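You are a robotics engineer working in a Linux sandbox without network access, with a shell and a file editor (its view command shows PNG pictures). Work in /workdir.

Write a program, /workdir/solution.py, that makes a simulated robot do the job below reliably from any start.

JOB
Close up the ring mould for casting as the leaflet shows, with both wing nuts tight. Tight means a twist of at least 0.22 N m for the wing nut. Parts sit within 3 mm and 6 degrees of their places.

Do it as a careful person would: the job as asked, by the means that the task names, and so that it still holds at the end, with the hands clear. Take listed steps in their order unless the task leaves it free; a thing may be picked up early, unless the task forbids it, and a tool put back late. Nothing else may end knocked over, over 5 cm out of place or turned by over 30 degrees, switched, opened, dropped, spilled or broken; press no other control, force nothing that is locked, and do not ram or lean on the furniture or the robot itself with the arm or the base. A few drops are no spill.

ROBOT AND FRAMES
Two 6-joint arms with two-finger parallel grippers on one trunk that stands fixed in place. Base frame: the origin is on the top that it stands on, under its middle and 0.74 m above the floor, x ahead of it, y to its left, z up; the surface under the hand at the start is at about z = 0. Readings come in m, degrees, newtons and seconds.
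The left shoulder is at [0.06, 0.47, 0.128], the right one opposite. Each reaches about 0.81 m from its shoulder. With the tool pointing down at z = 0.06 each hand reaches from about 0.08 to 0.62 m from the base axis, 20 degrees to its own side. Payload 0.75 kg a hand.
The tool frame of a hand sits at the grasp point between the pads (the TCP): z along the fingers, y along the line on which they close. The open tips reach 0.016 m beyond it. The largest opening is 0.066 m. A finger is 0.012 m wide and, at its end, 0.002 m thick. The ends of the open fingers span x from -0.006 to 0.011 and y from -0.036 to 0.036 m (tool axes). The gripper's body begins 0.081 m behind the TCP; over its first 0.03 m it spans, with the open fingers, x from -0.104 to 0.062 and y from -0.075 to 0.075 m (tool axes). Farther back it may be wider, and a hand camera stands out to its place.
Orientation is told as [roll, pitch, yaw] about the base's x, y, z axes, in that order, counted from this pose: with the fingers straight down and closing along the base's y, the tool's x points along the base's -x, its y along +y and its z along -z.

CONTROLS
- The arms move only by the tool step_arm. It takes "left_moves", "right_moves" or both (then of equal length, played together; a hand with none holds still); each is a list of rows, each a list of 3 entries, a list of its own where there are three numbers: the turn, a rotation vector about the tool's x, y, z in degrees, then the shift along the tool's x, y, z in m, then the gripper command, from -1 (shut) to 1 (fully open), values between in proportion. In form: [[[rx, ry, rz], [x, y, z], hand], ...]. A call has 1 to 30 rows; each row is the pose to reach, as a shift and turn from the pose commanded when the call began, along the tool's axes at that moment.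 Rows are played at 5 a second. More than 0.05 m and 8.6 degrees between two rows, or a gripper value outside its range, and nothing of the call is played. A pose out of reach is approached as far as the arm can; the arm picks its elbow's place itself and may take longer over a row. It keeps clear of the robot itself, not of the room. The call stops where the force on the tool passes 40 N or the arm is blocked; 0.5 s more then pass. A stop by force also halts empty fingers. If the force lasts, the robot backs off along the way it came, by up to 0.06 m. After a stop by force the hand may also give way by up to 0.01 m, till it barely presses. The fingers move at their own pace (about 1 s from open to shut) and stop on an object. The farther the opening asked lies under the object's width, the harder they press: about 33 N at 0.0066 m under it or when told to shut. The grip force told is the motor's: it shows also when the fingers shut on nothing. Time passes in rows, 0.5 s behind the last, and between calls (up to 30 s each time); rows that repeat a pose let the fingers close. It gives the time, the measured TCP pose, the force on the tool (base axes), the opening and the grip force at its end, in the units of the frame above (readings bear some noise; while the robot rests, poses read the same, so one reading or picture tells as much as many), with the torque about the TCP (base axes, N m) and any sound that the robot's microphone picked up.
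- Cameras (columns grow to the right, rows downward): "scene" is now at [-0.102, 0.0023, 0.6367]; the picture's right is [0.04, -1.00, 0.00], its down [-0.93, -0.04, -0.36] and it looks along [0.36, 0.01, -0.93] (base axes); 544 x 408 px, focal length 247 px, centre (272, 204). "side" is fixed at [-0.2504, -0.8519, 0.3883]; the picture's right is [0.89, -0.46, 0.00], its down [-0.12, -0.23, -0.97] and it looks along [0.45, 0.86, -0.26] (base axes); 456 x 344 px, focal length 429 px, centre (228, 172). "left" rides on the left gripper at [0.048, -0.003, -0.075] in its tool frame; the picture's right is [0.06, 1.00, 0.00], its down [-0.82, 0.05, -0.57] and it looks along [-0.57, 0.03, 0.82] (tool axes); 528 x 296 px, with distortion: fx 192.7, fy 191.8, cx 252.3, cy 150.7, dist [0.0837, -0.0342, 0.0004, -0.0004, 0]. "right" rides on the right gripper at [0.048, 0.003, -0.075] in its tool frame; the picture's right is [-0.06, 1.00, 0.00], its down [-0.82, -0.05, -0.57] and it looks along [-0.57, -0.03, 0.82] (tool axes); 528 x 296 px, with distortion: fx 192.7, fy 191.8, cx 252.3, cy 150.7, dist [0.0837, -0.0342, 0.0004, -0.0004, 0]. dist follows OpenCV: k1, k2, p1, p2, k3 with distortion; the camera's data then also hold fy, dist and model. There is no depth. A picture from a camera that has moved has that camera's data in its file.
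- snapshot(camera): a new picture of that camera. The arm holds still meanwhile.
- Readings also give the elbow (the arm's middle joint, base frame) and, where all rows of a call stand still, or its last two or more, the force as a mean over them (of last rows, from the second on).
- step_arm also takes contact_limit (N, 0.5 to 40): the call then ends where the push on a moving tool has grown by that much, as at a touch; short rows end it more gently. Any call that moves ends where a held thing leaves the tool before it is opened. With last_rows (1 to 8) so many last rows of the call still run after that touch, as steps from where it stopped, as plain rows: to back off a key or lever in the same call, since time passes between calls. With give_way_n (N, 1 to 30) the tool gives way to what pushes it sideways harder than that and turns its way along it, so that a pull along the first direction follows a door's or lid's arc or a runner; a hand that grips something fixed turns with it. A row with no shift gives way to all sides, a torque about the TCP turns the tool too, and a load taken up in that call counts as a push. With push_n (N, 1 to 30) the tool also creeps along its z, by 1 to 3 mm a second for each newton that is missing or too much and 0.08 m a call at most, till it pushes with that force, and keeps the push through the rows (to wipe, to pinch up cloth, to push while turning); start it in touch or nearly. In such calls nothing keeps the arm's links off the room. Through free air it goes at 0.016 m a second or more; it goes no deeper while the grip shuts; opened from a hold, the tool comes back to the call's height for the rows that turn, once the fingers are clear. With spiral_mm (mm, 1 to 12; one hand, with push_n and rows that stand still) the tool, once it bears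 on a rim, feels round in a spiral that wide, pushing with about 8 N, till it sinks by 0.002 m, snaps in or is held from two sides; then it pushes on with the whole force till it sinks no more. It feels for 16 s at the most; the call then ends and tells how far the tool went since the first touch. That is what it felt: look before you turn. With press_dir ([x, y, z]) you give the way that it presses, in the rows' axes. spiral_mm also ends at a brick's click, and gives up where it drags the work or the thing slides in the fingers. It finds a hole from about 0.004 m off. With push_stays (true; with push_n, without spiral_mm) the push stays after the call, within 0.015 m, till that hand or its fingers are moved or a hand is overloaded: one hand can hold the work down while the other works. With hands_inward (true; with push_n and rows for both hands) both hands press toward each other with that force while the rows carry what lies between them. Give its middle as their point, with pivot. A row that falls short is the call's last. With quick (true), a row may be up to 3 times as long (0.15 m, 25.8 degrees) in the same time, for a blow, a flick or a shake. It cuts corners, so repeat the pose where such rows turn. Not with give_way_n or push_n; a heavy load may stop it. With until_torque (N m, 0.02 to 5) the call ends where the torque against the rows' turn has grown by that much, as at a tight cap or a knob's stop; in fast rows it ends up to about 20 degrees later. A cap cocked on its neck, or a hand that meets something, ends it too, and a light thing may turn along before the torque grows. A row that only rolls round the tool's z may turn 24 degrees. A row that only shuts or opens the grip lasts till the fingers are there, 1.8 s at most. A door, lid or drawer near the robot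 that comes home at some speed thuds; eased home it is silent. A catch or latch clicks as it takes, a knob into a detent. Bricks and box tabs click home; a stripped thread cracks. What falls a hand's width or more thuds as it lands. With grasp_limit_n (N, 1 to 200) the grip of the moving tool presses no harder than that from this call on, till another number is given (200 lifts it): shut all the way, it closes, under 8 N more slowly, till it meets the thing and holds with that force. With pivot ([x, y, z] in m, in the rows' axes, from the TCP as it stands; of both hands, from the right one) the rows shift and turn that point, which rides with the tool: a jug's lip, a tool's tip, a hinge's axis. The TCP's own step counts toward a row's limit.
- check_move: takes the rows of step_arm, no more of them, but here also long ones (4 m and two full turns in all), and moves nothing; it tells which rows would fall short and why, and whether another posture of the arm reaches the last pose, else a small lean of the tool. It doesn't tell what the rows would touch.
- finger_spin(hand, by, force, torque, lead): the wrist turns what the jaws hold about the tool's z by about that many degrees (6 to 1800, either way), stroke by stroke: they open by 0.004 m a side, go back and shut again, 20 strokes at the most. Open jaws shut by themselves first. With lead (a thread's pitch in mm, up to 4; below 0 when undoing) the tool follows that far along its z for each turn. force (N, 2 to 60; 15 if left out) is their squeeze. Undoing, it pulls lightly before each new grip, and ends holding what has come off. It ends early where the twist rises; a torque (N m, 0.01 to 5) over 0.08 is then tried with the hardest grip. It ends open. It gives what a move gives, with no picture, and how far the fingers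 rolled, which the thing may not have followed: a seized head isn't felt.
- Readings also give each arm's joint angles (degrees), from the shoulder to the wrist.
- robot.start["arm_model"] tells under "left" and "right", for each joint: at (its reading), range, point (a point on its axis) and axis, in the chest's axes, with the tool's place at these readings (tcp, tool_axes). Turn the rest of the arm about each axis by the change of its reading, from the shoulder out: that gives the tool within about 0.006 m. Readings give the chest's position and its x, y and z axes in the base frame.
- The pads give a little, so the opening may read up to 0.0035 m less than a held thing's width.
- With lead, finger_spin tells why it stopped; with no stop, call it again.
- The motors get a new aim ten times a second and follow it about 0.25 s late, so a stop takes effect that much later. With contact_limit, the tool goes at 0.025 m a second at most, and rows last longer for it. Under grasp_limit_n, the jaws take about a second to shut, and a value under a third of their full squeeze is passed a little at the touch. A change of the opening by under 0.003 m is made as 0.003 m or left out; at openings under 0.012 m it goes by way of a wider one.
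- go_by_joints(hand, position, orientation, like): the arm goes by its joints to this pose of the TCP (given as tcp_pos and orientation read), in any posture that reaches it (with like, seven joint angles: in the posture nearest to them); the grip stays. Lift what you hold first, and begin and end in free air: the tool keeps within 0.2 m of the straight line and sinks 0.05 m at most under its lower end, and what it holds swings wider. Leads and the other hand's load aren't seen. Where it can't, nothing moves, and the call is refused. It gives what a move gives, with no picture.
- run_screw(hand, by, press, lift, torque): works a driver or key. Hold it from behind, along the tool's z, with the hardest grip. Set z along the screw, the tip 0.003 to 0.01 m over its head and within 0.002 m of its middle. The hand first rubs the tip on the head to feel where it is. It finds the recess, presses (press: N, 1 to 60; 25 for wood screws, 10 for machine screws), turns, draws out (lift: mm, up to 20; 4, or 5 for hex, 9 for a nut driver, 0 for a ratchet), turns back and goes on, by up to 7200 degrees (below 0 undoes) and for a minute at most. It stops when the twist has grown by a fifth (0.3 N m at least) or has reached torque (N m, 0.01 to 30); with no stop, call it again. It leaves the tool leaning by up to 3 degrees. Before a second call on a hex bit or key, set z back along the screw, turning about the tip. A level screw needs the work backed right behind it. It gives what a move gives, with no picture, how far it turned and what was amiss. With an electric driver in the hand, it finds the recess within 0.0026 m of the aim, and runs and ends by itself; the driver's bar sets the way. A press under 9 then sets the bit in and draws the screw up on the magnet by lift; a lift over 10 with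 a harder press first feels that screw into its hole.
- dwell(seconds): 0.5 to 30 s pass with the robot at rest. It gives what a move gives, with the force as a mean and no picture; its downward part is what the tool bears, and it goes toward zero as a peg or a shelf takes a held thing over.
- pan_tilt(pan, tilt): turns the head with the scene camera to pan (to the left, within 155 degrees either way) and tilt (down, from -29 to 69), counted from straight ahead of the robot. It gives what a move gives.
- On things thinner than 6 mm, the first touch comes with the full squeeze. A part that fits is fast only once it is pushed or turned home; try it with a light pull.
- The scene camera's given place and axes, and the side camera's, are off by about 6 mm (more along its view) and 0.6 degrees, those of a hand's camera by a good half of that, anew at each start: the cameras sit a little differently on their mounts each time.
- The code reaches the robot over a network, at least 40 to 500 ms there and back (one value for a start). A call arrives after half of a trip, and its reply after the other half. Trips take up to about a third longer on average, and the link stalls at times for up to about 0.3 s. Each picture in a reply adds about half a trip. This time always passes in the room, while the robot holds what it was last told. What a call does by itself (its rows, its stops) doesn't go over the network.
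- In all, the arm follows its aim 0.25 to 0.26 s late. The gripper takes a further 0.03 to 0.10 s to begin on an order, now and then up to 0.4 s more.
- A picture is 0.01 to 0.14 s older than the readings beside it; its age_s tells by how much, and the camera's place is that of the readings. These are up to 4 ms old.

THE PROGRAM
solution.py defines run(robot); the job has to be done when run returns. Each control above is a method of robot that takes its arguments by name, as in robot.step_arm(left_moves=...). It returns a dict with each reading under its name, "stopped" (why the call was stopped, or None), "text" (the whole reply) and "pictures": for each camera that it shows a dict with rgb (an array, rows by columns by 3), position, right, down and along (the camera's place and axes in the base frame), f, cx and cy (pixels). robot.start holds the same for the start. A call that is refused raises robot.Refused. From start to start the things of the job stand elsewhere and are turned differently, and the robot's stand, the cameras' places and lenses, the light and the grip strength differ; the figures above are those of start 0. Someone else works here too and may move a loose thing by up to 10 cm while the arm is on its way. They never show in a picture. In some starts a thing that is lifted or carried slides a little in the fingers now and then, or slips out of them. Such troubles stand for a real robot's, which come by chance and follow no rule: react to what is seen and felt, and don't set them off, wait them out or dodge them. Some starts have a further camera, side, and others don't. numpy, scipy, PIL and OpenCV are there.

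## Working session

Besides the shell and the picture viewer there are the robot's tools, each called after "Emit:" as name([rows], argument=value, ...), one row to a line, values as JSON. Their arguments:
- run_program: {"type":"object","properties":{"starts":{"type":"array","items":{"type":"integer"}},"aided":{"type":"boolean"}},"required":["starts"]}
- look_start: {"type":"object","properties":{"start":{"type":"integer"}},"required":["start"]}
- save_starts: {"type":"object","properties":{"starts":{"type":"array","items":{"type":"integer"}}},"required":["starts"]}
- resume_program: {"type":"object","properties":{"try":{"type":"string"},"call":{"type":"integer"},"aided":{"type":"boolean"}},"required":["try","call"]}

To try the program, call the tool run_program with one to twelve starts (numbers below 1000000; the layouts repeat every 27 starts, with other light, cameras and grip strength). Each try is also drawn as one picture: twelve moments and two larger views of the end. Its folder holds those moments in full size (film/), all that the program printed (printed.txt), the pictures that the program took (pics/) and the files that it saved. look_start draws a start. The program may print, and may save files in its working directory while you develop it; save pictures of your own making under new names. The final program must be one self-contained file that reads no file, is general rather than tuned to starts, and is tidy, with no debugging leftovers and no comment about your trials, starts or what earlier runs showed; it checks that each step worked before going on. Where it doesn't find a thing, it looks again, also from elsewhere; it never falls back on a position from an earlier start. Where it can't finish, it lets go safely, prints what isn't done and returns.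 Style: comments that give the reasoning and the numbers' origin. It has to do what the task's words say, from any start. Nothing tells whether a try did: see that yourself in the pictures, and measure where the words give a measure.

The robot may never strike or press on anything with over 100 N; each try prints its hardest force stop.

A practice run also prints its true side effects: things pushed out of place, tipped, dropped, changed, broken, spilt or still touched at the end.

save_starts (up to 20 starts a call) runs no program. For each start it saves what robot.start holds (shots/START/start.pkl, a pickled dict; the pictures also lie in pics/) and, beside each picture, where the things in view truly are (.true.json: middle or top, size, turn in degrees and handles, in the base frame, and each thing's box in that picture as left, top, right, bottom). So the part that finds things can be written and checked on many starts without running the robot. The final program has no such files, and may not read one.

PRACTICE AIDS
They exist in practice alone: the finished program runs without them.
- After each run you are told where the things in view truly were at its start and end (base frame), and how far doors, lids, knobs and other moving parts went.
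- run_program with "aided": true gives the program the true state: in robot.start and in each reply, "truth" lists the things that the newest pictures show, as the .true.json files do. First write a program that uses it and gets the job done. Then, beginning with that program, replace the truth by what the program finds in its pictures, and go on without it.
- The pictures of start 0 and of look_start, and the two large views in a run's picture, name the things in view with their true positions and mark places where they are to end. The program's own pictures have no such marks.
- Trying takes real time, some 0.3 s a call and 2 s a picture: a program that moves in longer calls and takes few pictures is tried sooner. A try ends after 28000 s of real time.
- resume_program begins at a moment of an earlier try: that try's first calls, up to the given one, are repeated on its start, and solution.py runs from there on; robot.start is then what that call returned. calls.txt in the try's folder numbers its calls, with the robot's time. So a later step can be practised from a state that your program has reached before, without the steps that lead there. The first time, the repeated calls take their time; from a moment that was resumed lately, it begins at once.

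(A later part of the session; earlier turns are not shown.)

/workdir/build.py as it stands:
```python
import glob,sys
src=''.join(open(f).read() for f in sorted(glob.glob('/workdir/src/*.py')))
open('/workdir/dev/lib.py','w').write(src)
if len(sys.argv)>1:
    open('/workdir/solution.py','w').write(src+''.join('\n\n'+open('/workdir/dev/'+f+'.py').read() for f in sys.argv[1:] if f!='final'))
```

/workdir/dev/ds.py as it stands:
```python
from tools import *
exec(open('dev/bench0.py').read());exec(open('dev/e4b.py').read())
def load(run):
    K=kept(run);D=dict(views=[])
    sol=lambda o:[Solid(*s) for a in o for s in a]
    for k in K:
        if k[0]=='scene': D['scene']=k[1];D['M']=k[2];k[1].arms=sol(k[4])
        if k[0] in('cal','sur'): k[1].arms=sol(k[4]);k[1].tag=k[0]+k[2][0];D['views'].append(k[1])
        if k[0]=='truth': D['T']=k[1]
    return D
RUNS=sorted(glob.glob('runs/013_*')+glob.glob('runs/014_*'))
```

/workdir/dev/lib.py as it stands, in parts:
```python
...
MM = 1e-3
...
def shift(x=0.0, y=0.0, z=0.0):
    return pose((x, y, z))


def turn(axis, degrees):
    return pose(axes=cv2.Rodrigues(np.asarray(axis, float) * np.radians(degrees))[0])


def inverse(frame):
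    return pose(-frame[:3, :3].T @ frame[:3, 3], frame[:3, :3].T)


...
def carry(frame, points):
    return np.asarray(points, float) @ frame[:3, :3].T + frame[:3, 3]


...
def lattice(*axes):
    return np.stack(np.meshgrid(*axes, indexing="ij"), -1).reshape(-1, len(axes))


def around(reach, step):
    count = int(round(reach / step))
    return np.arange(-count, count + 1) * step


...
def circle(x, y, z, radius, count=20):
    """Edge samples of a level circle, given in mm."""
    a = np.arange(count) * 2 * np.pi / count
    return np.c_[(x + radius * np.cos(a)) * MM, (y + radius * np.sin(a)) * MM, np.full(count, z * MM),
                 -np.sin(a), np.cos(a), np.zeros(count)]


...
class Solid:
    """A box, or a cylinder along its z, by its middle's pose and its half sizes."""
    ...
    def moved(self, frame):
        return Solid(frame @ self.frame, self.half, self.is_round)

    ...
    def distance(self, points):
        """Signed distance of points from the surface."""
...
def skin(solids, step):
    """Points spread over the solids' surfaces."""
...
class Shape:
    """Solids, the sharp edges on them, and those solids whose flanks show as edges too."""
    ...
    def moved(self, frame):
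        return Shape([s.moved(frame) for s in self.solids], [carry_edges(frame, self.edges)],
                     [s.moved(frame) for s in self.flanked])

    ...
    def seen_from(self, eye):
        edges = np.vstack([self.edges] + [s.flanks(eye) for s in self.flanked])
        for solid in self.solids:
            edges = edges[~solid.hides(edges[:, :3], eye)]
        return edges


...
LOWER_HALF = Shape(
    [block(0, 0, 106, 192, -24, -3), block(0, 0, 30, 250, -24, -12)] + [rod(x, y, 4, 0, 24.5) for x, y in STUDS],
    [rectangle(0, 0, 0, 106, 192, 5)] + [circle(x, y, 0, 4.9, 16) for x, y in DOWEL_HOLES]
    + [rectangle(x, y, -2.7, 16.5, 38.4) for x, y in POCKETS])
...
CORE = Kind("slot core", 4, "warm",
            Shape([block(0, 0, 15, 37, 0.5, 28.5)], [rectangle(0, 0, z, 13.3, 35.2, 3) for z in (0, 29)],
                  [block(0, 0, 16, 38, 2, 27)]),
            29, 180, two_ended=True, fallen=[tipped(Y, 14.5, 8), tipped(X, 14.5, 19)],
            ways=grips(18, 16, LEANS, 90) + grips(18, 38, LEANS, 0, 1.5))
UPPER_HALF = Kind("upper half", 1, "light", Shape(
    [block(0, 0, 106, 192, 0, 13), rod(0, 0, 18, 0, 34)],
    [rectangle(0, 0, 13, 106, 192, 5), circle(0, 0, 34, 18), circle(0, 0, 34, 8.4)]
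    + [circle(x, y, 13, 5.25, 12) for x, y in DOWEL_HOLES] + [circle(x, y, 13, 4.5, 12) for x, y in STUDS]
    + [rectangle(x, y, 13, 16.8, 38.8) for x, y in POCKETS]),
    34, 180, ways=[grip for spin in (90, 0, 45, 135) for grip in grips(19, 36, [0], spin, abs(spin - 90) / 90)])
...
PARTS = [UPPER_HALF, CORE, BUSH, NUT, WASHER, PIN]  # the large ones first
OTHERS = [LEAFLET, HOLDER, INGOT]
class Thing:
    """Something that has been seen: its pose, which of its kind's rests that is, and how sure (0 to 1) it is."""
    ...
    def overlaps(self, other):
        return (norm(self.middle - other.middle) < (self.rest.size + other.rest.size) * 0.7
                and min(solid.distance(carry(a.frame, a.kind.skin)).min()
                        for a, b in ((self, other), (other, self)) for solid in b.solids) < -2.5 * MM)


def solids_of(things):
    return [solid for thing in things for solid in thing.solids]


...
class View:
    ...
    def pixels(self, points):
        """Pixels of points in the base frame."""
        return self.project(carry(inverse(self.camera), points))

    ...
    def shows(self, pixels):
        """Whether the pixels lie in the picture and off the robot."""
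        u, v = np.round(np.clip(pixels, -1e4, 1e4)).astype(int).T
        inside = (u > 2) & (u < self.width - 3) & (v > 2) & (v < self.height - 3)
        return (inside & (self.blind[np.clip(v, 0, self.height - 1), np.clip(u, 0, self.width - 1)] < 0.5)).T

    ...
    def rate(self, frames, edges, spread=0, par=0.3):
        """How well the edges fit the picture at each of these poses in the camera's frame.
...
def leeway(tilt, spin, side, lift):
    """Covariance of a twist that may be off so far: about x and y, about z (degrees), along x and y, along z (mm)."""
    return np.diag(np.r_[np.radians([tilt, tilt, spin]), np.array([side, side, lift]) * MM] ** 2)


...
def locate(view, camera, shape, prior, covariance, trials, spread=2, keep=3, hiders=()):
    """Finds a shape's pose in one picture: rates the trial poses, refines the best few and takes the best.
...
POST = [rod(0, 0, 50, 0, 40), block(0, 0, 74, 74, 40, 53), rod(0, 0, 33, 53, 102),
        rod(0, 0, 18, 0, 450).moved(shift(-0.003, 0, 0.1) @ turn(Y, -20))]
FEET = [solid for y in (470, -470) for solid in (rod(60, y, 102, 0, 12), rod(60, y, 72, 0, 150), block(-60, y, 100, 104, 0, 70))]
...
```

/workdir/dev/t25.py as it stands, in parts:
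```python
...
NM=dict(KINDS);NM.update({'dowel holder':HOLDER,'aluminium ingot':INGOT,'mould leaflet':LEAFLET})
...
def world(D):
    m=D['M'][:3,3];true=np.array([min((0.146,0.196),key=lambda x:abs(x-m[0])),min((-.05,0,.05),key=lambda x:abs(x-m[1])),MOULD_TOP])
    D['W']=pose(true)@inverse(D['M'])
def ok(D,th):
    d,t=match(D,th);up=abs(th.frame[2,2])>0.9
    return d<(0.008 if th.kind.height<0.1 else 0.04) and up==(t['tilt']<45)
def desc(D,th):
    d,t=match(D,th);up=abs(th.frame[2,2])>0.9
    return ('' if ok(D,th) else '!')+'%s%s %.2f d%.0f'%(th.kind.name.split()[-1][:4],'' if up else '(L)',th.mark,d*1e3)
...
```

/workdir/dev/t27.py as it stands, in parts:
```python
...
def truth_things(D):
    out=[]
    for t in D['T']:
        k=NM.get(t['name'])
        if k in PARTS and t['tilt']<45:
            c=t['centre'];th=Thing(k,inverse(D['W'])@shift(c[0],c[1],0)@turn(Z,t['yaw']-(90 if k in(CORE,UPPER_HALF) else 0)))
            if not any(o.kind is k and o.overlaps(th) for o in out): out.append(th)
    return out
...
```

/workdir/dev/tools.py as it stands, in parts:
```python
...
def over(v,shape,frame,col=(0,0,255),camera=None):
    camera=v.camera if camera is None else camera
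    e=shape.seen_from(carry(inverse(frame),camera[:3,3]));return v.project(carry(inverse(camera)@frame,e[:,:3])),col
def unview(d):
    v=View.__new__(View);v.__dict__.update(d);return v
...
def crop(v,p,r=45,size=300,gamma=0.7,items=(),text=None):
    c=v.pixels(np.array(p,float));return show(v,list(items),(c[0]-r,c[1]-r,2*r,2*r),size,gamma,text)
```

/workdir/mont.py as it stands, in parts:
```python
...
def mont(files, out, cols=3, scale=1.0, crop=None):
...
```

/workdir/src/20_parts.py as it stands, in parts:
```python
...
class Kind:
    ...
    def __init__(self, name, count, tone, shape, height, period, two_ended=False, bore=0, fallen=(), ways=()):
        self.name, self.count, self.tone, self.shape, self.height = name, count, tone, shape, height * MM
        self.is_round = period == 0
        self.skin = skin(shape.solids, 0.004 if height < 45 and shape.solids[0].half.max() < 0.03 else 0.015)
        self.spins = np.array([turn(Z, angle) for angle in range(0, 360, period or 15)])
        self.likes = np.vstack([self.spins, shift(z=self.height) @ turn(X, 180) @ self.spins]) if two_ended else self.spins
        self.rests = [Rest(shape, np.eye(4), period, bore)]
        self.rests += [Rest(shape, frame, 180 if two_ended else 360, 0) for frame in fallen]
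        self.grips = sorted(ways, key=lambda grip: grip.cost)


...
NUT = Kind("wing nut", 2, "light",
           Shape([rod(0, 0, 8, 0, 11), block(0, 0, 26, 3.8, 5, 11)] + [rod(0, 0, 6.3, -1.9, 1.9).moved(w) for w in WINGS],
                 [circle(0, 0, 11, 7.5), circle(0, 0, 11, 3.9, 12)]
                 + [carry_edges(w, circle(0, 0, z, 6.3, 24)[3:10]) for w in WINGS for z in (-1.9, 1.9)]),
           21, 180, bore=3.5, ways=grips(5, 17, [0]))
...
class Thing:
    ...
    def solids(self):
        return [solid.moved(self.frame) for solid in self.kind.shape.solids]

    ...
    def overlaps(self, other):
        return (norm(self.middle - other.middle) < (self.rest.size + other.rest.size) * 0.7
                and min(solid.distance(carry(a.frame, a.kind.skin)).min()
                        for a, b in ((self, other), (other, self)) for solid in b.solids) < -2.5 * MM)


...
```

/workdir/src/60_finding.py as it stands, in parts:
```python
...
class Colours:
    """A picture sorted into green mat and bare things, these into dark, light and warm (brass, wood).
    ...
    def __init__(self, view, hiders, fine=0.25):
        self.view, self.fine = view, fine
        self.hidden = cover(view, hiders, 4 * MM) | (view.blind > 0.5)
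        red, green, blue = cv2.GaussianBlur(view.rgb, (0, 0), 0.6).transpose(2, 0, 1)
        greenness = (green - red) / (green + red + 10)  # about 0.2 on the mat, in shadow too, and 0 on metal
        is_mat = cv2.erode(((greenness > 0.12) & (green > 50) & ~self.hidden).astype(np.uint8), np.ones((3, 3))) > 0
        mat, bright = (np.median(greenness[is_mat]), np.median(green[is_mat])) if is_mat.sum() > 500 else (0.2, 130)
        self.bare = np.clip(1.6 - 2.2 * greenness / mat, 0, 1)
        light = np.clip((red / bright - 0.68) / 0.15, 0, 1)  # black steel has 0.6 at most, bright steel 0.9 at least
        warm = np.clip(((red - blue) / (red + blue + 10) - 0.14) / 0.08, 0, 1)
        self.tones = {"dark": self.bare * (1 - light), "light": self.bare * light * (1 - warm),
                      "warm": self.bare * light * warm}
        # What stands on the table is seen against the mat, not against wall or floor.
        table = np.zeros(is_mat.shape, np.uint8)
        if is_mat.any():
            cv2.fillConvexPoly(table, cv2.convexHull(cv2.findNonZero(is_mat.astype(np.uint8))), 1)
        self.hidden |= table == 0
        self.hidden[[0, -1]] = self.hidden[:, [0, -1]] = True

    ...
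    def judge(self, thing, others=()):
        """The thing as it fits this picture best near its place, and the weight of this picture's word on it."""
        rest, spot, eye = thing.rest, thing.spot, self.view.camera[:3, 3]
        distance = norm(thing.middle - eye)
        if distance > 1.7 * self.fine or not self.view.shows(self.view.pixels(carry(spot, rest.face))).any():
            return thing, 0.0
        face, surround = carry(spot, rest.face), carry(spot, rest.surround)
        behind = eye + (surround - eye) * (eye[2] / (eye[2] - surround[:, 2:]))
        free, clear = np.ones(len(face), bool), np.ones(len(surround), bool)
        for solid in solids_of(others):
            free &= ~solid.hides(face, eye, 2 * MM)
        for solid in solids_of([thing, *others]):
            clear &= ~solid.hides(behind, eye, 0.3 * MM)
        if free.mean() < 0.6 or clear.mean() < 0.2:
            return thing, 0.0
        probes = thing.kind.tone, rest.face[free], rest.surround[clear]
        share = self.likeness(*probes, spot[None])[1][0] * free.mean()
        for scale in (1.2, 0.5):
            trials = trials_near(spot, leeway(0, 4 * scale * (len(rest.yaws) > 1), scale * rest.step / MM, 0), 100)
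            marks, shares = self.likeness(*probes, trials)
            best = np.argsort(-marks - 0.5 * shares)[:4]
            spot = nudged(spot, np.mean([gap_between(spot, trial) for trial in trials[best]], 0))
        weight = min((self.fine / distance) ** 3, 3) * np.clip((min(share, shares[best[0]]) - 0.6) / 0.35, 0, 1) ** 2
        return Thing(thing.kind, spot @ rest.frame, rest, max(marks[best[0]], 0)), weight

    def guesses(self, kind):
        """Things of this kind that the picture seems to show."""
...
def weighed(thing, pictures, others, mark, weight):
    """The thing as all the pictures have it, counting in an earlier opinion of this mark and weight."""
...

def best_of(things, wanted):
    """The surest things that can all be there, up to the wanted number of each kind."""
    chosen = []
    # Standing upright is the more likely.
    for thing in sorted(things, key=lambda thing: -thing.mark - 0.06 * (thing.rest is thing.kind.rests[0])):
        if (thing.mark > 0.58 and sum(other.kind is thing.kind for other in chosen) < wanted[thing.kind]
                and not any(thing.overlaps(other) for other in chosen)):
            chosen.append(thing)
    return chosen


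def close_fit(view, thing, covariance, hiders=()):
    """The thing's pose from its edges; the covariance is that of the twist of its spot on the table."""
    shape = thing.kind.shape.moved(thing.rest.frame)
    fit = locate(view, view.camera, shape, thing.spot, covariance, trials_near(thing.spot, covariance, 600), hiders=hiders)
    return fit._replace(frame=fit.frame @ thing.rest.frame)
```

View /workdir/v/a.png

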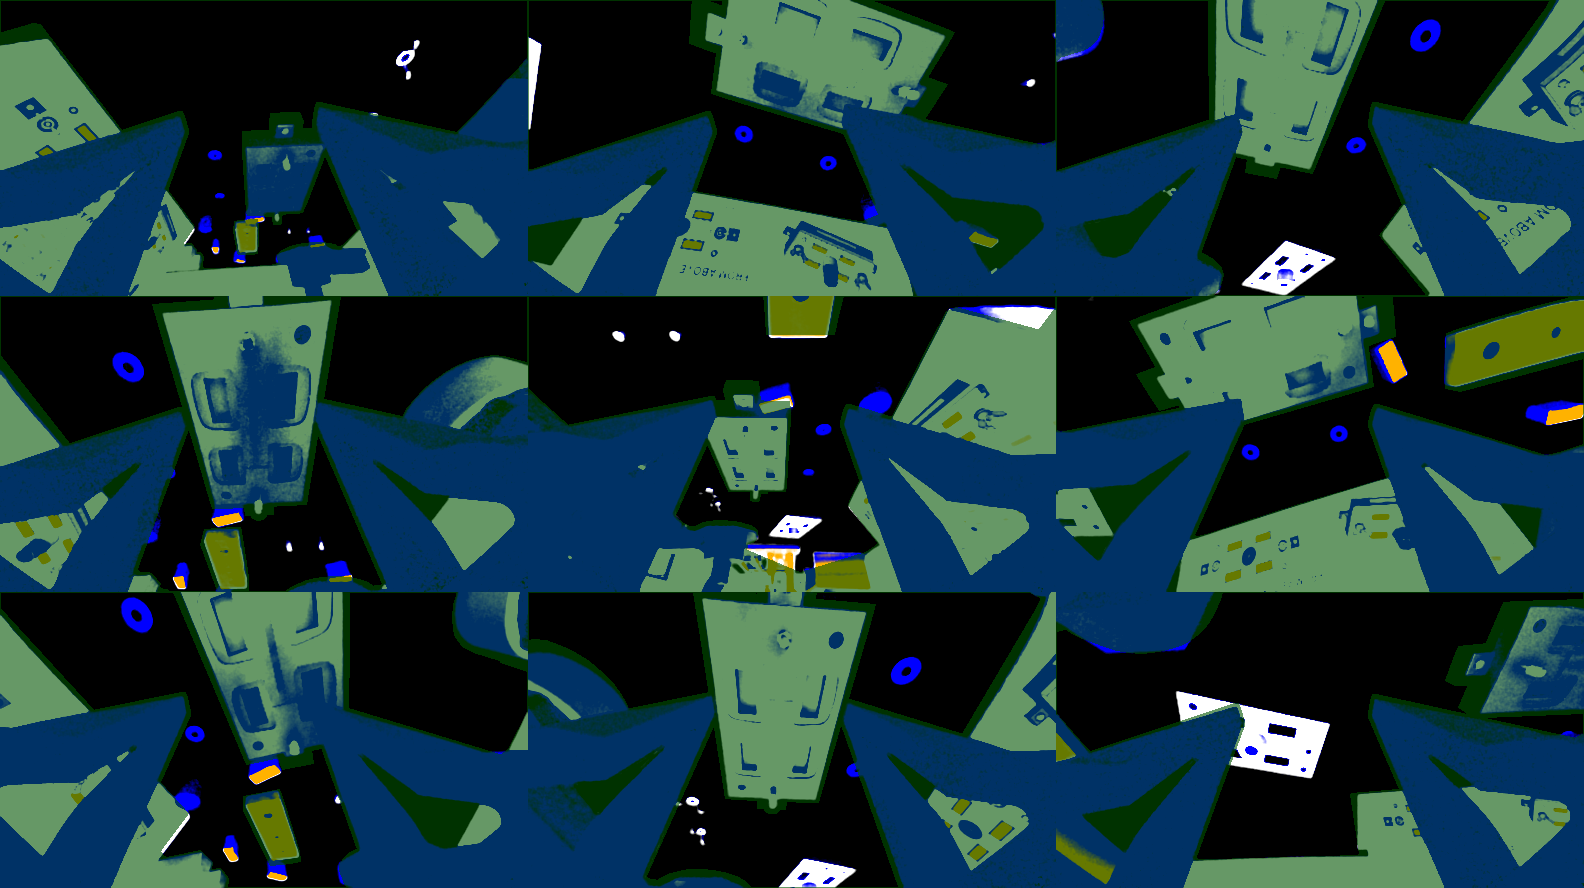

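```bash
cd /workdir; python3 - <<'E'
s=open('src/20_parts.py').read()
s=s.replace('''        return (norm(self.middle - other.middle) < (self.rest.size + other.rest.size) * 0.7
                and min(solid.distance(carry(a.frame, a.kind.skin)).min()
                        for a, b in ((self, other), (other, self)) for solid in b.solids) < -2.5 * MM)
''','''        if norm(self.middle - other.middle) > (self.rest.size + other.rest.size) * 0.7:
            return False
        return any(solid.distance(carry(a.frame, a.kind.pith)).min() < 0
                   for a, b in ((self, other), (other, self)) for solid in b.solids)
''')
s=s.replace('''        self.skin = skin(shape.solids, 0.004 if height < 45 and shape.solids[0].half.max() < 0.03 else 0.015)
''','''        step = max(solid.half.max() for solid in shape.solids) / 4
        self.skin = skin(shape.solids, step)
        self.pith = skin([Solid(s.frame, np.maximum(s.half - 3 * MM, 0.5 * MM), s.is_round) for s in shape.solids], step)
''')
open('src/20_parts.py','w').write(s)
s=open('src/60_finding.py').read()
s=s.replace('''        self.bare = np.clip(1.6 - 2.2 * greenness / mat, 0, 1)
''','')
s=s.replace('''        self.tones = {''','''        # Brass that mirrors the mat is a dark olive.
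        self.bare = np.clip(1.6 - 2.2 * greenness / mat, 0, 1) * (1 - warm * (1 - light))
        self.tones = {''')
open('src/60_finding.py','w').write(s)
E
python3 build.py; python3 dev/t26.py 6 | grep -A1 final
```

```text
  final ['core 0.92 d0', 'bush 0.91 d2', 'core 0.89 d1', 'wash 0.87 d1', 'core 0.87 d0', 'core 0.87 d0', 'wash 0.84 d1', 'nut 0.82 d1', 'pin 0.82 d1', 'nut 0.80 d1', 'half 0.77 d2']
  rest ['!core(L) 0.83 d2', '!pin 0.51 d214', '!pin(L) 0.52 d199', '!core(L) 0.83 d3', '!core(L) 0.83 d2', '!core(L) 0.84 d2', '!core(L) 0.84 d2', '!core(L) 0.82 d3', '!core(L) 0.83 d2', '!core(L) 0.83 d3', '!core(L) 0.84 d2', '!pin(L) 0.53 d199', '!bush(L) 0.59 d13', '!core(L) 0.83 d3', '!core(L) 0.84 d2', '!bush(L) 0.69 d6', '!bush(L) 0.64 d10', '!bush(L) 0.56 d14', '!core(L) 0.83 d3', '!core(L) 0.84 d2', '!core(L) 0.83 d3', '!bush(L) 0.61 d11', '!core(L) 0.83 d3', '!core(L) 0.82 d3', '!core(L) 0.83 d3', '!core(L) 0.82 d3', '!core(L) 0.82 d3', '!core(L) 0.52 d9', '!core(L) 0.51 d6', '!pin 0.51 d214', '!pin 0.51 d214', '!pin(L) 0.53 d199', '!nut 0.50 d235', '!pin 0.53 d228', '!nut 0.50 d236', '!core(L) 0.90 d2', '!core(L) 0.91 d2', '!core(L) 0.91 d2', '!core(L) 0.90 d2', '!core(L) 0.74 d5', '!core(L) 0.75 d5', '!core(L) 0.75 d5', '!core(L) 0.79 d4', '!core(L) 0.52 d8', '!core(L) 0.91 d2', '!core(L) 0.60 d8', '!core(L) 0.74 d5', '!core(L) 0.91 d1', '!core(L) 0.80 d4', '!core 0.55 d9', '!core(L) 0.81 d3', '!core(L) 0.74 d5']
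--
  final ['wash 0.90 d0', 'core 0.89 d0', 'core 0.88 d1', '!bush 0.87 d5', 'core 0.86 d3', 'pin 0.84 d1', 'wash 0.84 d1', 'pin 0.82 d0', 'nut 0.82 d1', 'core 0.81 d2', 'half 0.76 d2']
  rest ['!nut 0.55 d269', '!core(L) 0.80 d1', '!core(L) 0.81 d1', '!core(L) 0.80 d1', '!nut 0.55 d269', '!pin(L) 0.50 d296', '!core(L) 0.81 d1', '!core(L) 0.70 d3', '!core(L) 0.81 d1', '!core(L) 0.81 d1', '!core(L) 0.61 d3', '!core(L) 0.63 d2', '!core(L) 0.80 d1', '!bush 0.86 d5', '!bush 0.85 d5', '!bush(L) 0.79 d12', '!core(L) 0.69 d3', '!core(L) 0.56 d3', '!core(L) 0.56 d3', '!bush 0.85 d5', '!bush 0.85 d5', '!bush(L) 0.78 d12', '!core(L) 0.66 d3', '!core(L) 0.81 d1', '!bush(L) 0.58 d9', '!half 0.58 d49', '!pin 0.53 d403', '!pin 0.54 d403', '!core(L) 0.70 d4', '!core(L) 0.70 d4', '!core(L) 0.79 d1', '!core(L) 0.80 d1', '!core(L) 0.81 d1', '!core(L) 0.53 d11', '!core(L) 0.54 d13', '!core(L) 0.90 d3', '!core(L) 0.70 d4', '!core(L) 0.84 d2', '!core(L) 0.53 d6', '!core(L) 0.89 d3', '!core(L) 0.70 d4', '!core(L) 0.52 d13', '!core(L) 0.81 d1', '!core(L) 0.89 d3', '!bush(L) 0.78 d11', '!core 0.53 d9', '!core(L) 0.70 d5']
--
  final ['wash 0.91 d1', 'wash 0.90 d1', 'core 0.89 d1', 'core 0.87 d0', 'pin 0.87 d1', 'pin 0.85 d1', 'core 0.83 d2', 'nut 0.79 d0', 'nut 0.72 d2', 'half 0.70 d4', 'bush 0.68 d2']
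  rest ['!core(L) 0.79 d5', '!core(L) 0.54 d8', '!core(L) 0.80 d5', '!core(L) 0.81 d5', '!core(L) 0.80 d5', '!core(L) 0.80 d5', '!half 0.52 d61', '!nut 0.64 d292', '!nut 0.55 d317', '!pin(L) 0.53 d654', '!pin 0.51 d664', '!core(L) 0.54 d6', '!core(L) 0.77 d3', '!core(L) 0.76 d3', '!core(L) 0.80 d2', '!core(L) 0.81 d2', '!core(L) 0.82 d1', '!core 0.54 d9', '!core(L) 0.54 d6', '!core(L) 0.81 d1', '!core(L) 0.78 d3', '!core(L) 0.82 d1', '!core(L) 0.78 d2', '!core(L) 0.80 d2', '!core(L) 0.79 d2']
--
  final ['core 0.95 d0', 'wash 0.91 d0', 'core 0.90 d1', 'core 0.88 d0', 'pin 0.86 d1', 'wash 0.86 d1', 'nut 0.85 d0', 'pin 0.84 d1', 'core 0.84 d1', 'bush 0.81 d0', '!nut 0.63 d332']
  rest ['!core(L) 0.85 d4', '!core(L) 0.77 d7', '!core(L) 0.81 d6', '!core(L) 0.53 d9', '!core(L) 0.50 d9', '!core(L) 0.77 d7', '!core(L) 0.77 d7', '!core(L) 0.77 d6', '!core(L) 0.83 d4', '!core(L) 0.88 d5', '!core(L) 0.83 d4', '!core(L) 0.86 d5', '!bush(L) 0.52 d14', '!core(L) 0.52 d8', '!core(L) 0.52 d8', '!core(L) 0.84 d4', '!core(L) 0.87 d5', '!nut 0.52 d307', '!nut 0.63 d204', '!pin 0.52 d654', '!pin(L) 0.51 d521', '!nut 0.63 d204', '!pin 0.54 d560', '!pin 0.54 d560', '!pin 0.75 d702', '!pin 0.54 d560', '!pin 0.54 d560', '!nut 0.54 d325', '!nut 0.51 d241', '!pin 0.76 d702', '!core(L) 0.55 d6', '!core(L) 0.53 d18', '!core(L) 0.77 d5', '!core(L) 0.78 d5', '!core(L) 0.90 d4', '!core(L) 0.90 d4', '!core(L) 0.69 d5', '!core(L) 0.91 d4', '!core(L) 0.54 d6', '!core(L) 0.52 d18', '!core(L) 0.90 d4', '!core(L) 0.75 d6', '!core(L) 0.88 d4', '!core(L) 0.80 d5', '!core(L) 0.52 d8', '!core(L) 0.89 d5', '!core(L) 0.79 d5']
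--
  final ['pin 0.91 d1', 'core 0.91 d1', 'core 0.91 d1', 'wash 0.90 d1', 'pin 0.89 d1', 'nut 0.87 d0', 'nut 0.87 d1', 'core 0.86 d0', 'core 0.86 d1', 'bush(L) 0.87 d1', 'half 0.80 d3', 'wash 0.75 d0']
  rest ['!core(L) 0.76 d6', '!core(L) 0.80 d2', '!core(L) 0.80 d2', '!core(L) 0.75 d6', '!core(L) 0.79 d2', '!core(L) 0.80 d3', '!core(L) 0.78 d3', '!core(L) 0.78 d3', '!core(L) 0.80 d3', '!core(L) 0.80 d3', '!core(L) 0.79 d3', '!core(L) 0.76 d6', '!core(L) 0.85 d4', '!core(L) 0.75 d6', '!core(L) 0.78 d4', '!core(L) 0.85 d4', '!core(L) 0.78 d4', '!core(L) 0.85 d4', '!core(L) 0.77 d3', '!core(L) 0.85 d4', '!core(L) 0.79 d2', '!core(L) 0.80 d2', '!core(L) 0.84 d4', '!core(L) 0.85 d4', '!core(L) 0.80 d2', '!pin 0.50 d160', '!core(L) 0.78 d4', '!core(L) 0.75 d6', '!core(L) 0.77 d4', '!pin 0.50 d293', '!pin 0.53 d599', '!pin 0.51 d289', '!bush 0.72 d4', '!bush(L) 0.62 d9', '!bush(L) 0.72 d11', '!bush 0.72 d4', '!bush(L) 0.74 d11', '!bush 0.71 d4', '!bush 0.72 d4', '!core(L) 0.83 d2', '!core(L) 0.78 d1', '!core(L) 0.72 d7', '!core(L) 0.70 d6']
--
  final ['core 0.93 d0', 'wash 0.87 d0', 'core 0.86 d1', 'bush 0.86 d1', 'wash 0.86 d1', 'nut 0.85 d1', 'core 0.85 d1', 'core 0.83 d0', 'nut 0.82 d1', 'pin 0.81 d1', 'pin 0.79 d1', 'half 0.70 d4']
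  rest ['!core(L) 0.82 d4', '!core(L) 0.81 d5', '!bush(L) 0.54 d17', '!core(L) 0.55 d1', '!core(L) 0.80 d4', '!core(L) 0.81 d4', '!core(L) 0.74 d1', '!pin 0.55 d392', '!pin 0.55 d392', '!pin 0.55 d392', '!core(L) 0.81 d4', '!bush(L) 0.52 d17', '!core(L) 0.81 d4', '!core(L) 0.81 d4', '!core(L) 0.85 d4', '!core(L) 0.52 d1', '!core(L) 0.59 d9', '!core(L) 0.82 d4', '!bush(L) 0.51 d20', '!bush(L) 0.50 d9', '!core(L) 0.73 d1', '!core(L) 0.74 d2', '!nut 0.50 d124', '!pin 0.52 d378', '!pin 0.52 d378', '!pin(L) 0.51 d495', '!core(L) 0.74 d1', '!bush(L) 0.57 d12', '!pin 0.55 d392', '!pin 0.54 d391', '!pin(L) 0.52 d507', '!pin 0.59 d386', '!pin 0.59 d386', '!pin 0.60 d387', '!core(L) 0.72 d2', '!core(L) 0.73 d2', '!core(L) 0.51 d4', '!core(L) 0.77 d4', '!core(L) 0.77 d1', '!core(L) 0.77 d4', '!core(L) 0.69 d6']
```

```bash
cd /workdir; python3 - <<'E'
s=open('src/60_finding.py').read()
s=s.replace('''        return Thing(thing.kind, spot @ rest.frame, rest, max(marks[best[0]], 0)), weight
''','''        # The edges tell the rests apart, which may be much alike in colour.
        frame = spot @ rest.frame
        edges = thing.kind.shape.seen_from(carry(inverse(frame), eye))
        sharpness = self.view.rate([inverse(self.view.camera) @ frame], edges, 1)[0]
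        return Thing(thing.kind, frame, rest, max(marks[best[0]], 0) * (0.85 + 0.6 * sharpness)), weight
''')
open('src/60_finding.py','w').write(s)
E
python3 build.py; cat > dev/t28.py <<'E'
from t27 import *
ims=[]
for r,name,near in((0,'dowel pin',(0.069,-0.026)),(1,'pouring bush',(0.246,0.135)),(1,'wing nut',(0.003,-0.318)),(2,'slot core',(0.342,0.293)),(3,'wing nut',(-0.019,-0.311))):
    D=load(RUNS[r]);world(D);fixed=POST+FEET+[s.moved(D['M']) for s in LOWER_HALF.solids];v=D['scene']
    C=Colours(v,fixed+v.arms,1.0);B=best_of([t for k in OTHERS for t in C.guesses(k)],{k:k.count for k in OTHERS})
    for t in B: t.frame=close_fit(v,t,leeway(.01,3,8,.1)).frame
    P=[Colours(v,fixed+v.arms+solids_of(B)) for v in D['views']];TT=truth_things(D);k=NM[name]
    H=[weighed(weighed(Thing(k,inverse(D['W'])@shift(*near)@turn(Z,y)@rest.frame,rest),P,TT,0.3,0.25),P,TT,0.3,0.25) for rest in k.rests for y in rest.yaws[::2]]
    t=max(H,key=lambda t:t.mark+(t.rest is not k.rests[0])*(r<2)*0.3)
    J=[c.judge(t,[o for o in TT if not o.overlaps(t)]) for c in P];print(name,t.mark,t.middle,['%d:%.2f/%.1f'%(i,j.mark,w) for i,(j,w) in enumerate(J) if w>0.01])
    vs=sorted([i for i,c in enumerate(P) if c.view.shows(c.view.pixels(t.middle)[None])[0]],key=lambda i:norm(P[i].view.camera[:3,3]-t.middle))[:4]
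    for i in vs:
        c=P[i];v=c.view;w=unview(v.__dict__);w.rgb=np.dstack([c.tones['light'],c.hidden*0.3,c.tones['dark']])*255
        it=[(v.pixels(carry(t.spot,t.rest.face)),(0,255,255)),(v.pixels(carry(t.spot,t.rest.surround)),(255,0,255))]
        ims+=[crop(v,t.middle,35,190,0.8,text='%d %.2f/%.1f'%(i,J[i][0].mark,J[i][1])),crop(w,t.middle,35,190,1,it)]
    ims+=[np.zeros((9,9,3),np.uint8)]*(8-2*len(vs))
mont(ims,'v/a.png',8)
E
python3 dev/t28.py
```

```text
dowel pin 0.41867956392727795 [ 0.06 -0.02  0.  ] ['2:0.77/0.1', '4:0.28/0.1', '11:0.82/0.0']
pouring bush 0.8559195766533588 [0.25 0.13 0.02] ['4:0.94/1.7', '5:0.78/0.6', '16:0.88/0.3']
wing nut 0.8635413535099803 [ 0.01 -0.33  0.01] ['7:0.65/0.1', '8:0.91/0.3', '9:1.07/0.6', '11:0.91/0.4']
slot core 0.6677533272258497 [0.35 0.29 0.01] ['5:0.78/0.3', '6:0.76/0.2', '13:1.13/0.6', '14:0.00/0.3']
wing nut 0.8762645292625597 [-0.02 -0.31  0.01] ['8:0.91/0.4', '9:0.88/0.5', '11:1.00/0.8']
```

View /workdir/v/a.png

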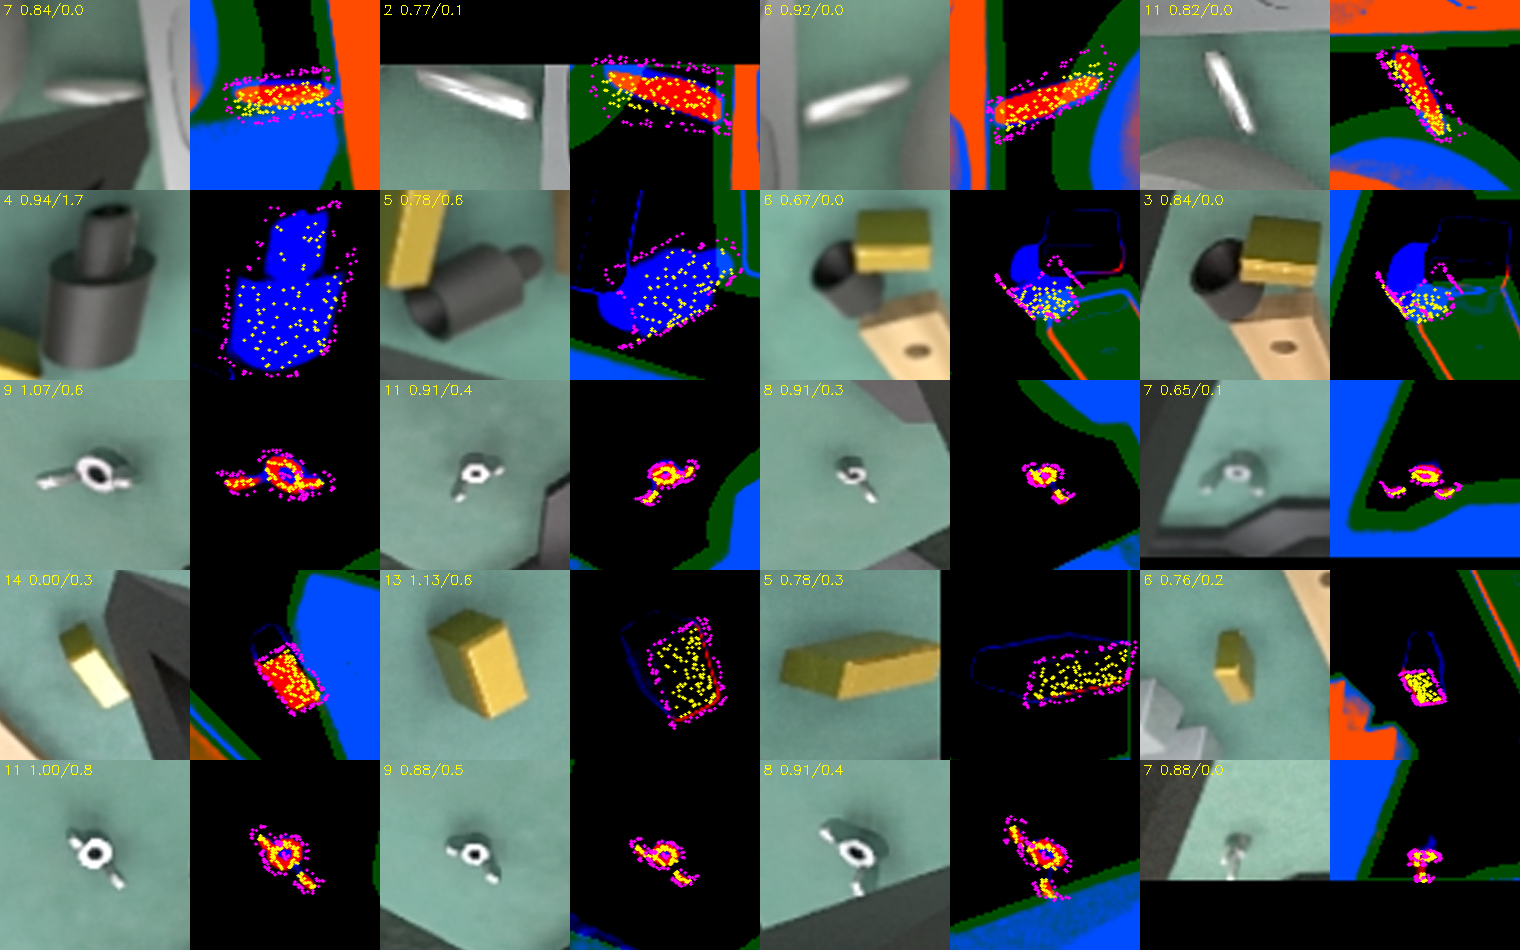

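```bash
cd /workdir; cat > dev/t29.py <<'E'
from t27 import *
D=load(RUNS[1]);world(D);fixed=POST+FEET+[s.moved(D['M']) for s in LOWER_HALF.solids]
v=D['views'][9];c=Colours(v,fixed+v.arms);print([(t.middle,t.mark) for t in c.guesses(NUT)])
r=NUT.rests[0];print(r.face[:6]*1e3,r.step,len(r.face),len(r.surround),r.size)
ims=[]
for run in RUNS:
    D=load(run);world(D);o=inverse(D['W'])
    vs=sorted([v for v in D['views'] if v.shows(v.pixels(carry(o,circle(0,0,20,50)[:,:3]))).mean()>0.3],key=lambda v:norm(v.camera[:3,3]-[0,0,.03]))
    for v in vs[:3]: ims.append(crop(v,[0,0,.03],70,260,0.7,[(v.pixels(carry(o,circle(0,0,z,r,40)[:,:3])),col) for z,r,col in((0,50,(0,0,255)),(40,50,(0,255,255)))]))
mont(ims,'v/a.png',6)
E
python3 dev/t29.py
```

```text
[(array([ 0.01, -0.33,  0.01]), np.float64(1.0932154403060752)), (array([ 0.31, -0.36,  0.01]), np.float64(0.5827543955006391)), (array([ 0.28, -0.43,  0.01]), np.float64(0.7514327970002991))]
[[-10.     0.5   19.59]
 [  6.    -4.5   11.  ]
 [-13.     1.    20.92]
 [  6.    -0.5   11.  ]
 [ -1.    -7.    11.  ]
 [ 19.     0.    19.05]] 0.002 90 90 0.040999999999999995
```

View /workdir/v/a.png

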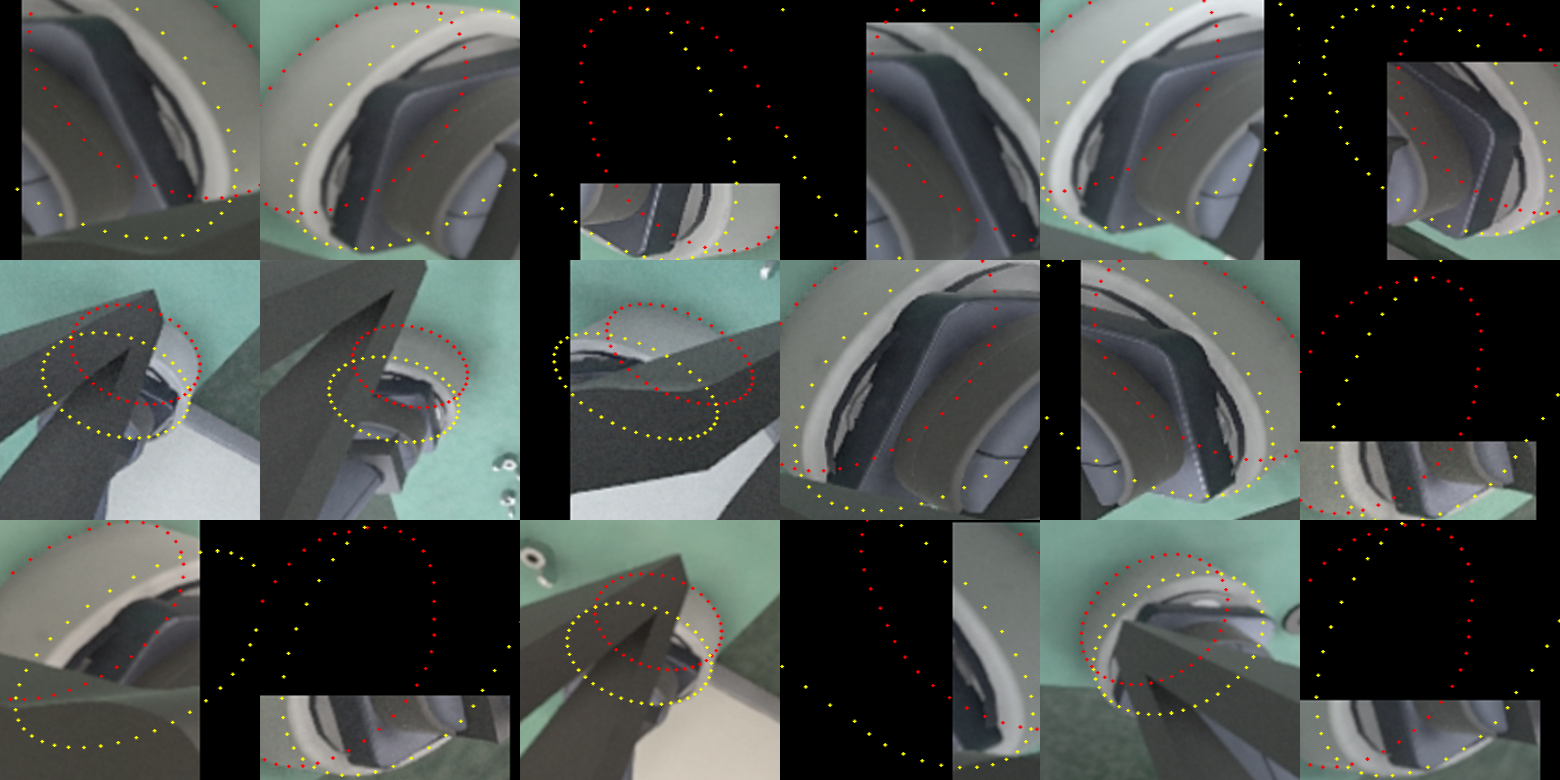

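```bash
cd /workdir; python3 - <<'E'
s=open('src/60_finding.py').read()
s=s.replace('''        self.tones = {"dark": self.bare * (1 - light), "light": self.bare * light * (1 - warm),
                      "warm": self.bare * light * warm}
''','''        glare = np.clip((red - 235) / 15, 0, 1)  # it takes the colour out of brass
        self.tones = {"dark": self.bare * (1 - light), "light": self.bare * light * (1 - warm),
                      "warm": self.bare * light * np.maximum(warm, glare)}
''')
s=s.replace('''def best_of(things, wanted):''','''def distinct(guesses):
    """The guesses that are worth keeping: of those that are much the same, the best."""
    kept = []
    for thing in sorted(guesses, key=lambda thing: -thing.mark):
        if thing.mark > 0.4 and not any(other.rest is thing.rest and norm(other.middle - thing.middle) < 5 * MM
                                        for other in kept):
            kept.append(thing)
    return kept


def best_of(things, wanted):''')
s=s.replace('''    # Standing upright is the more likely.
    for thing in sorted(things, key=lambda thing: -thing.mark - 0.06 * (thing.rest is thing.kind.rests[0])):
''','''    # Standing upright is the more likely, and a corner of a large thing may pass for a small one.
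    for thing in sorted(things, key=lambda t: -t.mark - 0.04 * (t.rest is t.kind.rests[0]) - (t.rest.size > 0.1)):
''')
open('src/60_finding.py','w').write(s)
E
python3 build.py; cat > dev/t26.py <<'E'
from t25 import *
FOOT=Shape(POST,[circle(0,0,z,r,40) for z,r in((0,50),(40,50))])
ims=[]
for run in RUNS[:int(sys.argv[1])]:
    D=load(run);world(D);v=D['scene'];o=inverse(D['W'])
    f=locate(v,v.camera,FOOT,np.eye(4),leeway(.01,.01,10,.1),[shift(x,y) for x,y in lattice(around(.03,.002),around(.03,.002))],spread=1)
    print(run,'post',f.frame[:2,3]*1e3,'true',o[:2,3]*1e3,round(f.share,2));ims.append(crop(v,[0,0,0],35,300,0.7,[over(v,FOOT,f.frame)]))
    fixed=[s.moved(f.frame) for s in POST+FEET]+[s.moved(D['M']) for s in LOWER_HALF.solids]
    t0=time.time();C=Colours(v,fixed+v.arms,1.0)
    B=best_of([t for k in OTHERS+[UPPER_HALF] for t in C.guesses(k)],{k:k.count for k in OTHERS+PARTS})
    for t in B: t.frame=close_fit(v,t,leeway(.01,3,8,.1)).frame
    big=solids_of([t for t in B if t.kind in OTHERS]);P=[];G=[];K=L=[t for t in B if t.kind is UPPER_HALF]
    for n,v in enumerate(D['views']):
        t0=time.time();C=Colours(v,fixed+v.arms+big);P.append(C)
        new=[t for k in PARTS for t in C.guesses(k)];t1=time.time()
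        G=distinct([weighed(t,P,L,0.3,0.25) for t in G+new])
        L=best_of(G+[weighed(t,P,L,t.mark,0.5) for t in K],{k:k.count for k in PARTS})
        if len(sys.argv)>2: print('  ',v.tag,'%.1f %.1fs'%(t1-t0,time.time()-t1),len(G),len(L),[desc(D,t) for t in L if not ok(D,t)])
    print('  final',len(L),[desc(D,t) for t in L]);print('  rest',[desc(D,t) for t in G if t not in L and not ok(D,t) and t.mark>0.55 and t.kind is not CORE])
mont(ims,'v/a.png',6)
E
python3 dev/t26.py 6; python3 dev/t26.py 2 v | grep -v final | cut -c1-150 | tail -20
```

```text
runs/013_start34 post [-5.33  5.62] true [-6.54  6.28] 0.91
  final 12 ['half 0.96 d2', 'core 0.98 d0', 'core 0.97 d1', 'wash 0.94 d0', 'nut 0.94 d1', 'bush 0.93 d2', 'nut 0.93 d1', 'core 0.92 d0', 'core 0.91 d0', 'wash 0.90 d1', 'pin 0.88 d1', 'pin(L) 0.75 d1']
  rest ['!pin 0.67 d18', '!bush(L) 0.61 d4', '!bush(L) 0.61 d4', '!pin 0.57 d212']
runs/014_start31 post [ 9.34 -8.65] true [ 8.21 -7.79] 0.94
  final 12 ['half 0.94 d2', 'core 1.02 d0', 'wash 0.99 d0', 'core 0.97 d1', 'core 0.96 d3', 'nut 0.93 d1', 'pin 0.92 d1', 'wash 0.88 d1', 'pin 0.87 d0', 'nut 0.85 d2', 'core 0.84 d2', 'bush(L) 0.85 d1']
  rest ['!bush 0.70 d5', '!bush(L) 0.69 d12']
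runs/014_start37 post [ 3.78 -5.01] true [ 7.15 -4.34] 0.57
  final 12 ['half 1.05 d7', 'wash 1.02 d1', 'core 1.01 d1', 'wash 0.99 d1', 'pin 0.95 d1', 'pin 0.94 d1', 'core 0.94 d1', 'core 0.91 d2', 'nut 0.90 d0', 'core 0.84 d1', 'nut 0.81 d2', 'bush 0.77 d1']
  rest ['!nut 0.59 d292']
runs/014_start40 post [-2.5  -1.01] true [-4.29 -0.28] 0.91
  final 12 ['half 0.75 d5', 'core 1.06 d1', 'wash 1.02 d0', 'core 1.00 d0', 'nut 0.98 d1', 'core 0.98 d0', 'wash 0.94 d1', 'pin 0.91 d1', 'bush 0.90 d1', 'core 0.90 d1', 'pin 0.89 d1', 'nut 0.86 d1']
  rest ['!pin 0.65 d543', '!nut 0.58 d204', '!nut 0.57 d332', '!bush(L) 0.55 d5']
runs/014_start47 post [0.08 0.07] true [1.98 1.09] 0.88
  final 12 ['half 0.95 d2', 'pin 1.03 d1', 'core 0.99 d0', 'pin 0.98 d0', 'wash 0.98 d1', 'nut 0.98 d1', 'nut 0.98 d0', 'core 0.98 d1', 'core 0.95 d1', 'core 0.91 d1', 'bush(L) 0.89 d1', 'wash 0.81 d0']
  rest ['!bush(L) 0.66 d11', '!bush 0.63 d3']
runs/014_start51 post [4.4 1.2] true [3.37 2.97] 0.88
  final 12 ['half 0.94 d4', 'core 0.99 d0', 'nut 0.97 d1', 'wash 0.94 d0', 'wash 0.94 d1', 'bush 0.94 d1', 'core 0.92 d1', 'core 0.92 d1', 'nut 0.92 d1', 'core 0.89 d0', 'pin 0.86 d1', 'pin 0.84 d1']
  rest ['!pin 0.56 d385']
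runs/014_start31 post [ 9.34 -8.65] true [ 8.21 -7.79] 0.94
   calr 0.6 0.1s 9 2 ['!pin 0.59 d292']
   calr 1.0 0.2s 11 4 ['!pin 0.59 d292']
   calr 0.7 0.3s 9 5 []
   calr 0.5 0.2s 10 6 []
   call 0.6 0.6s 17 8 []
   call 0.4 0.7s 17 8 []
   call 0.5 0.9s 18 8 []
   call 0.4 0.8s 16 8 []
   surr 1.2 0.8s 18 9 ['!pin 0.59 d409']
   surr 1.1 0.9s 18 9 []
   surr 0.2 0.8s 18 9 []
   surr 1.3 1.0s 18 9 []
   surl 0.2 0.8s 19 10 []
   surl 0.2 0.9s 21 11 ['!core(L) 0.59 d3']
   surl 0.3 1.2s 20 11 ['!core(L) 0.59 d3']
   surl 0.5 1.1s 22 12 []
   surl 0.6 1.5s 22 12 []
   surl 0.4 1.3s 23 12 []
  rest ['!bush 0.70 d5', '!bush(L) 0.69 d12']
```

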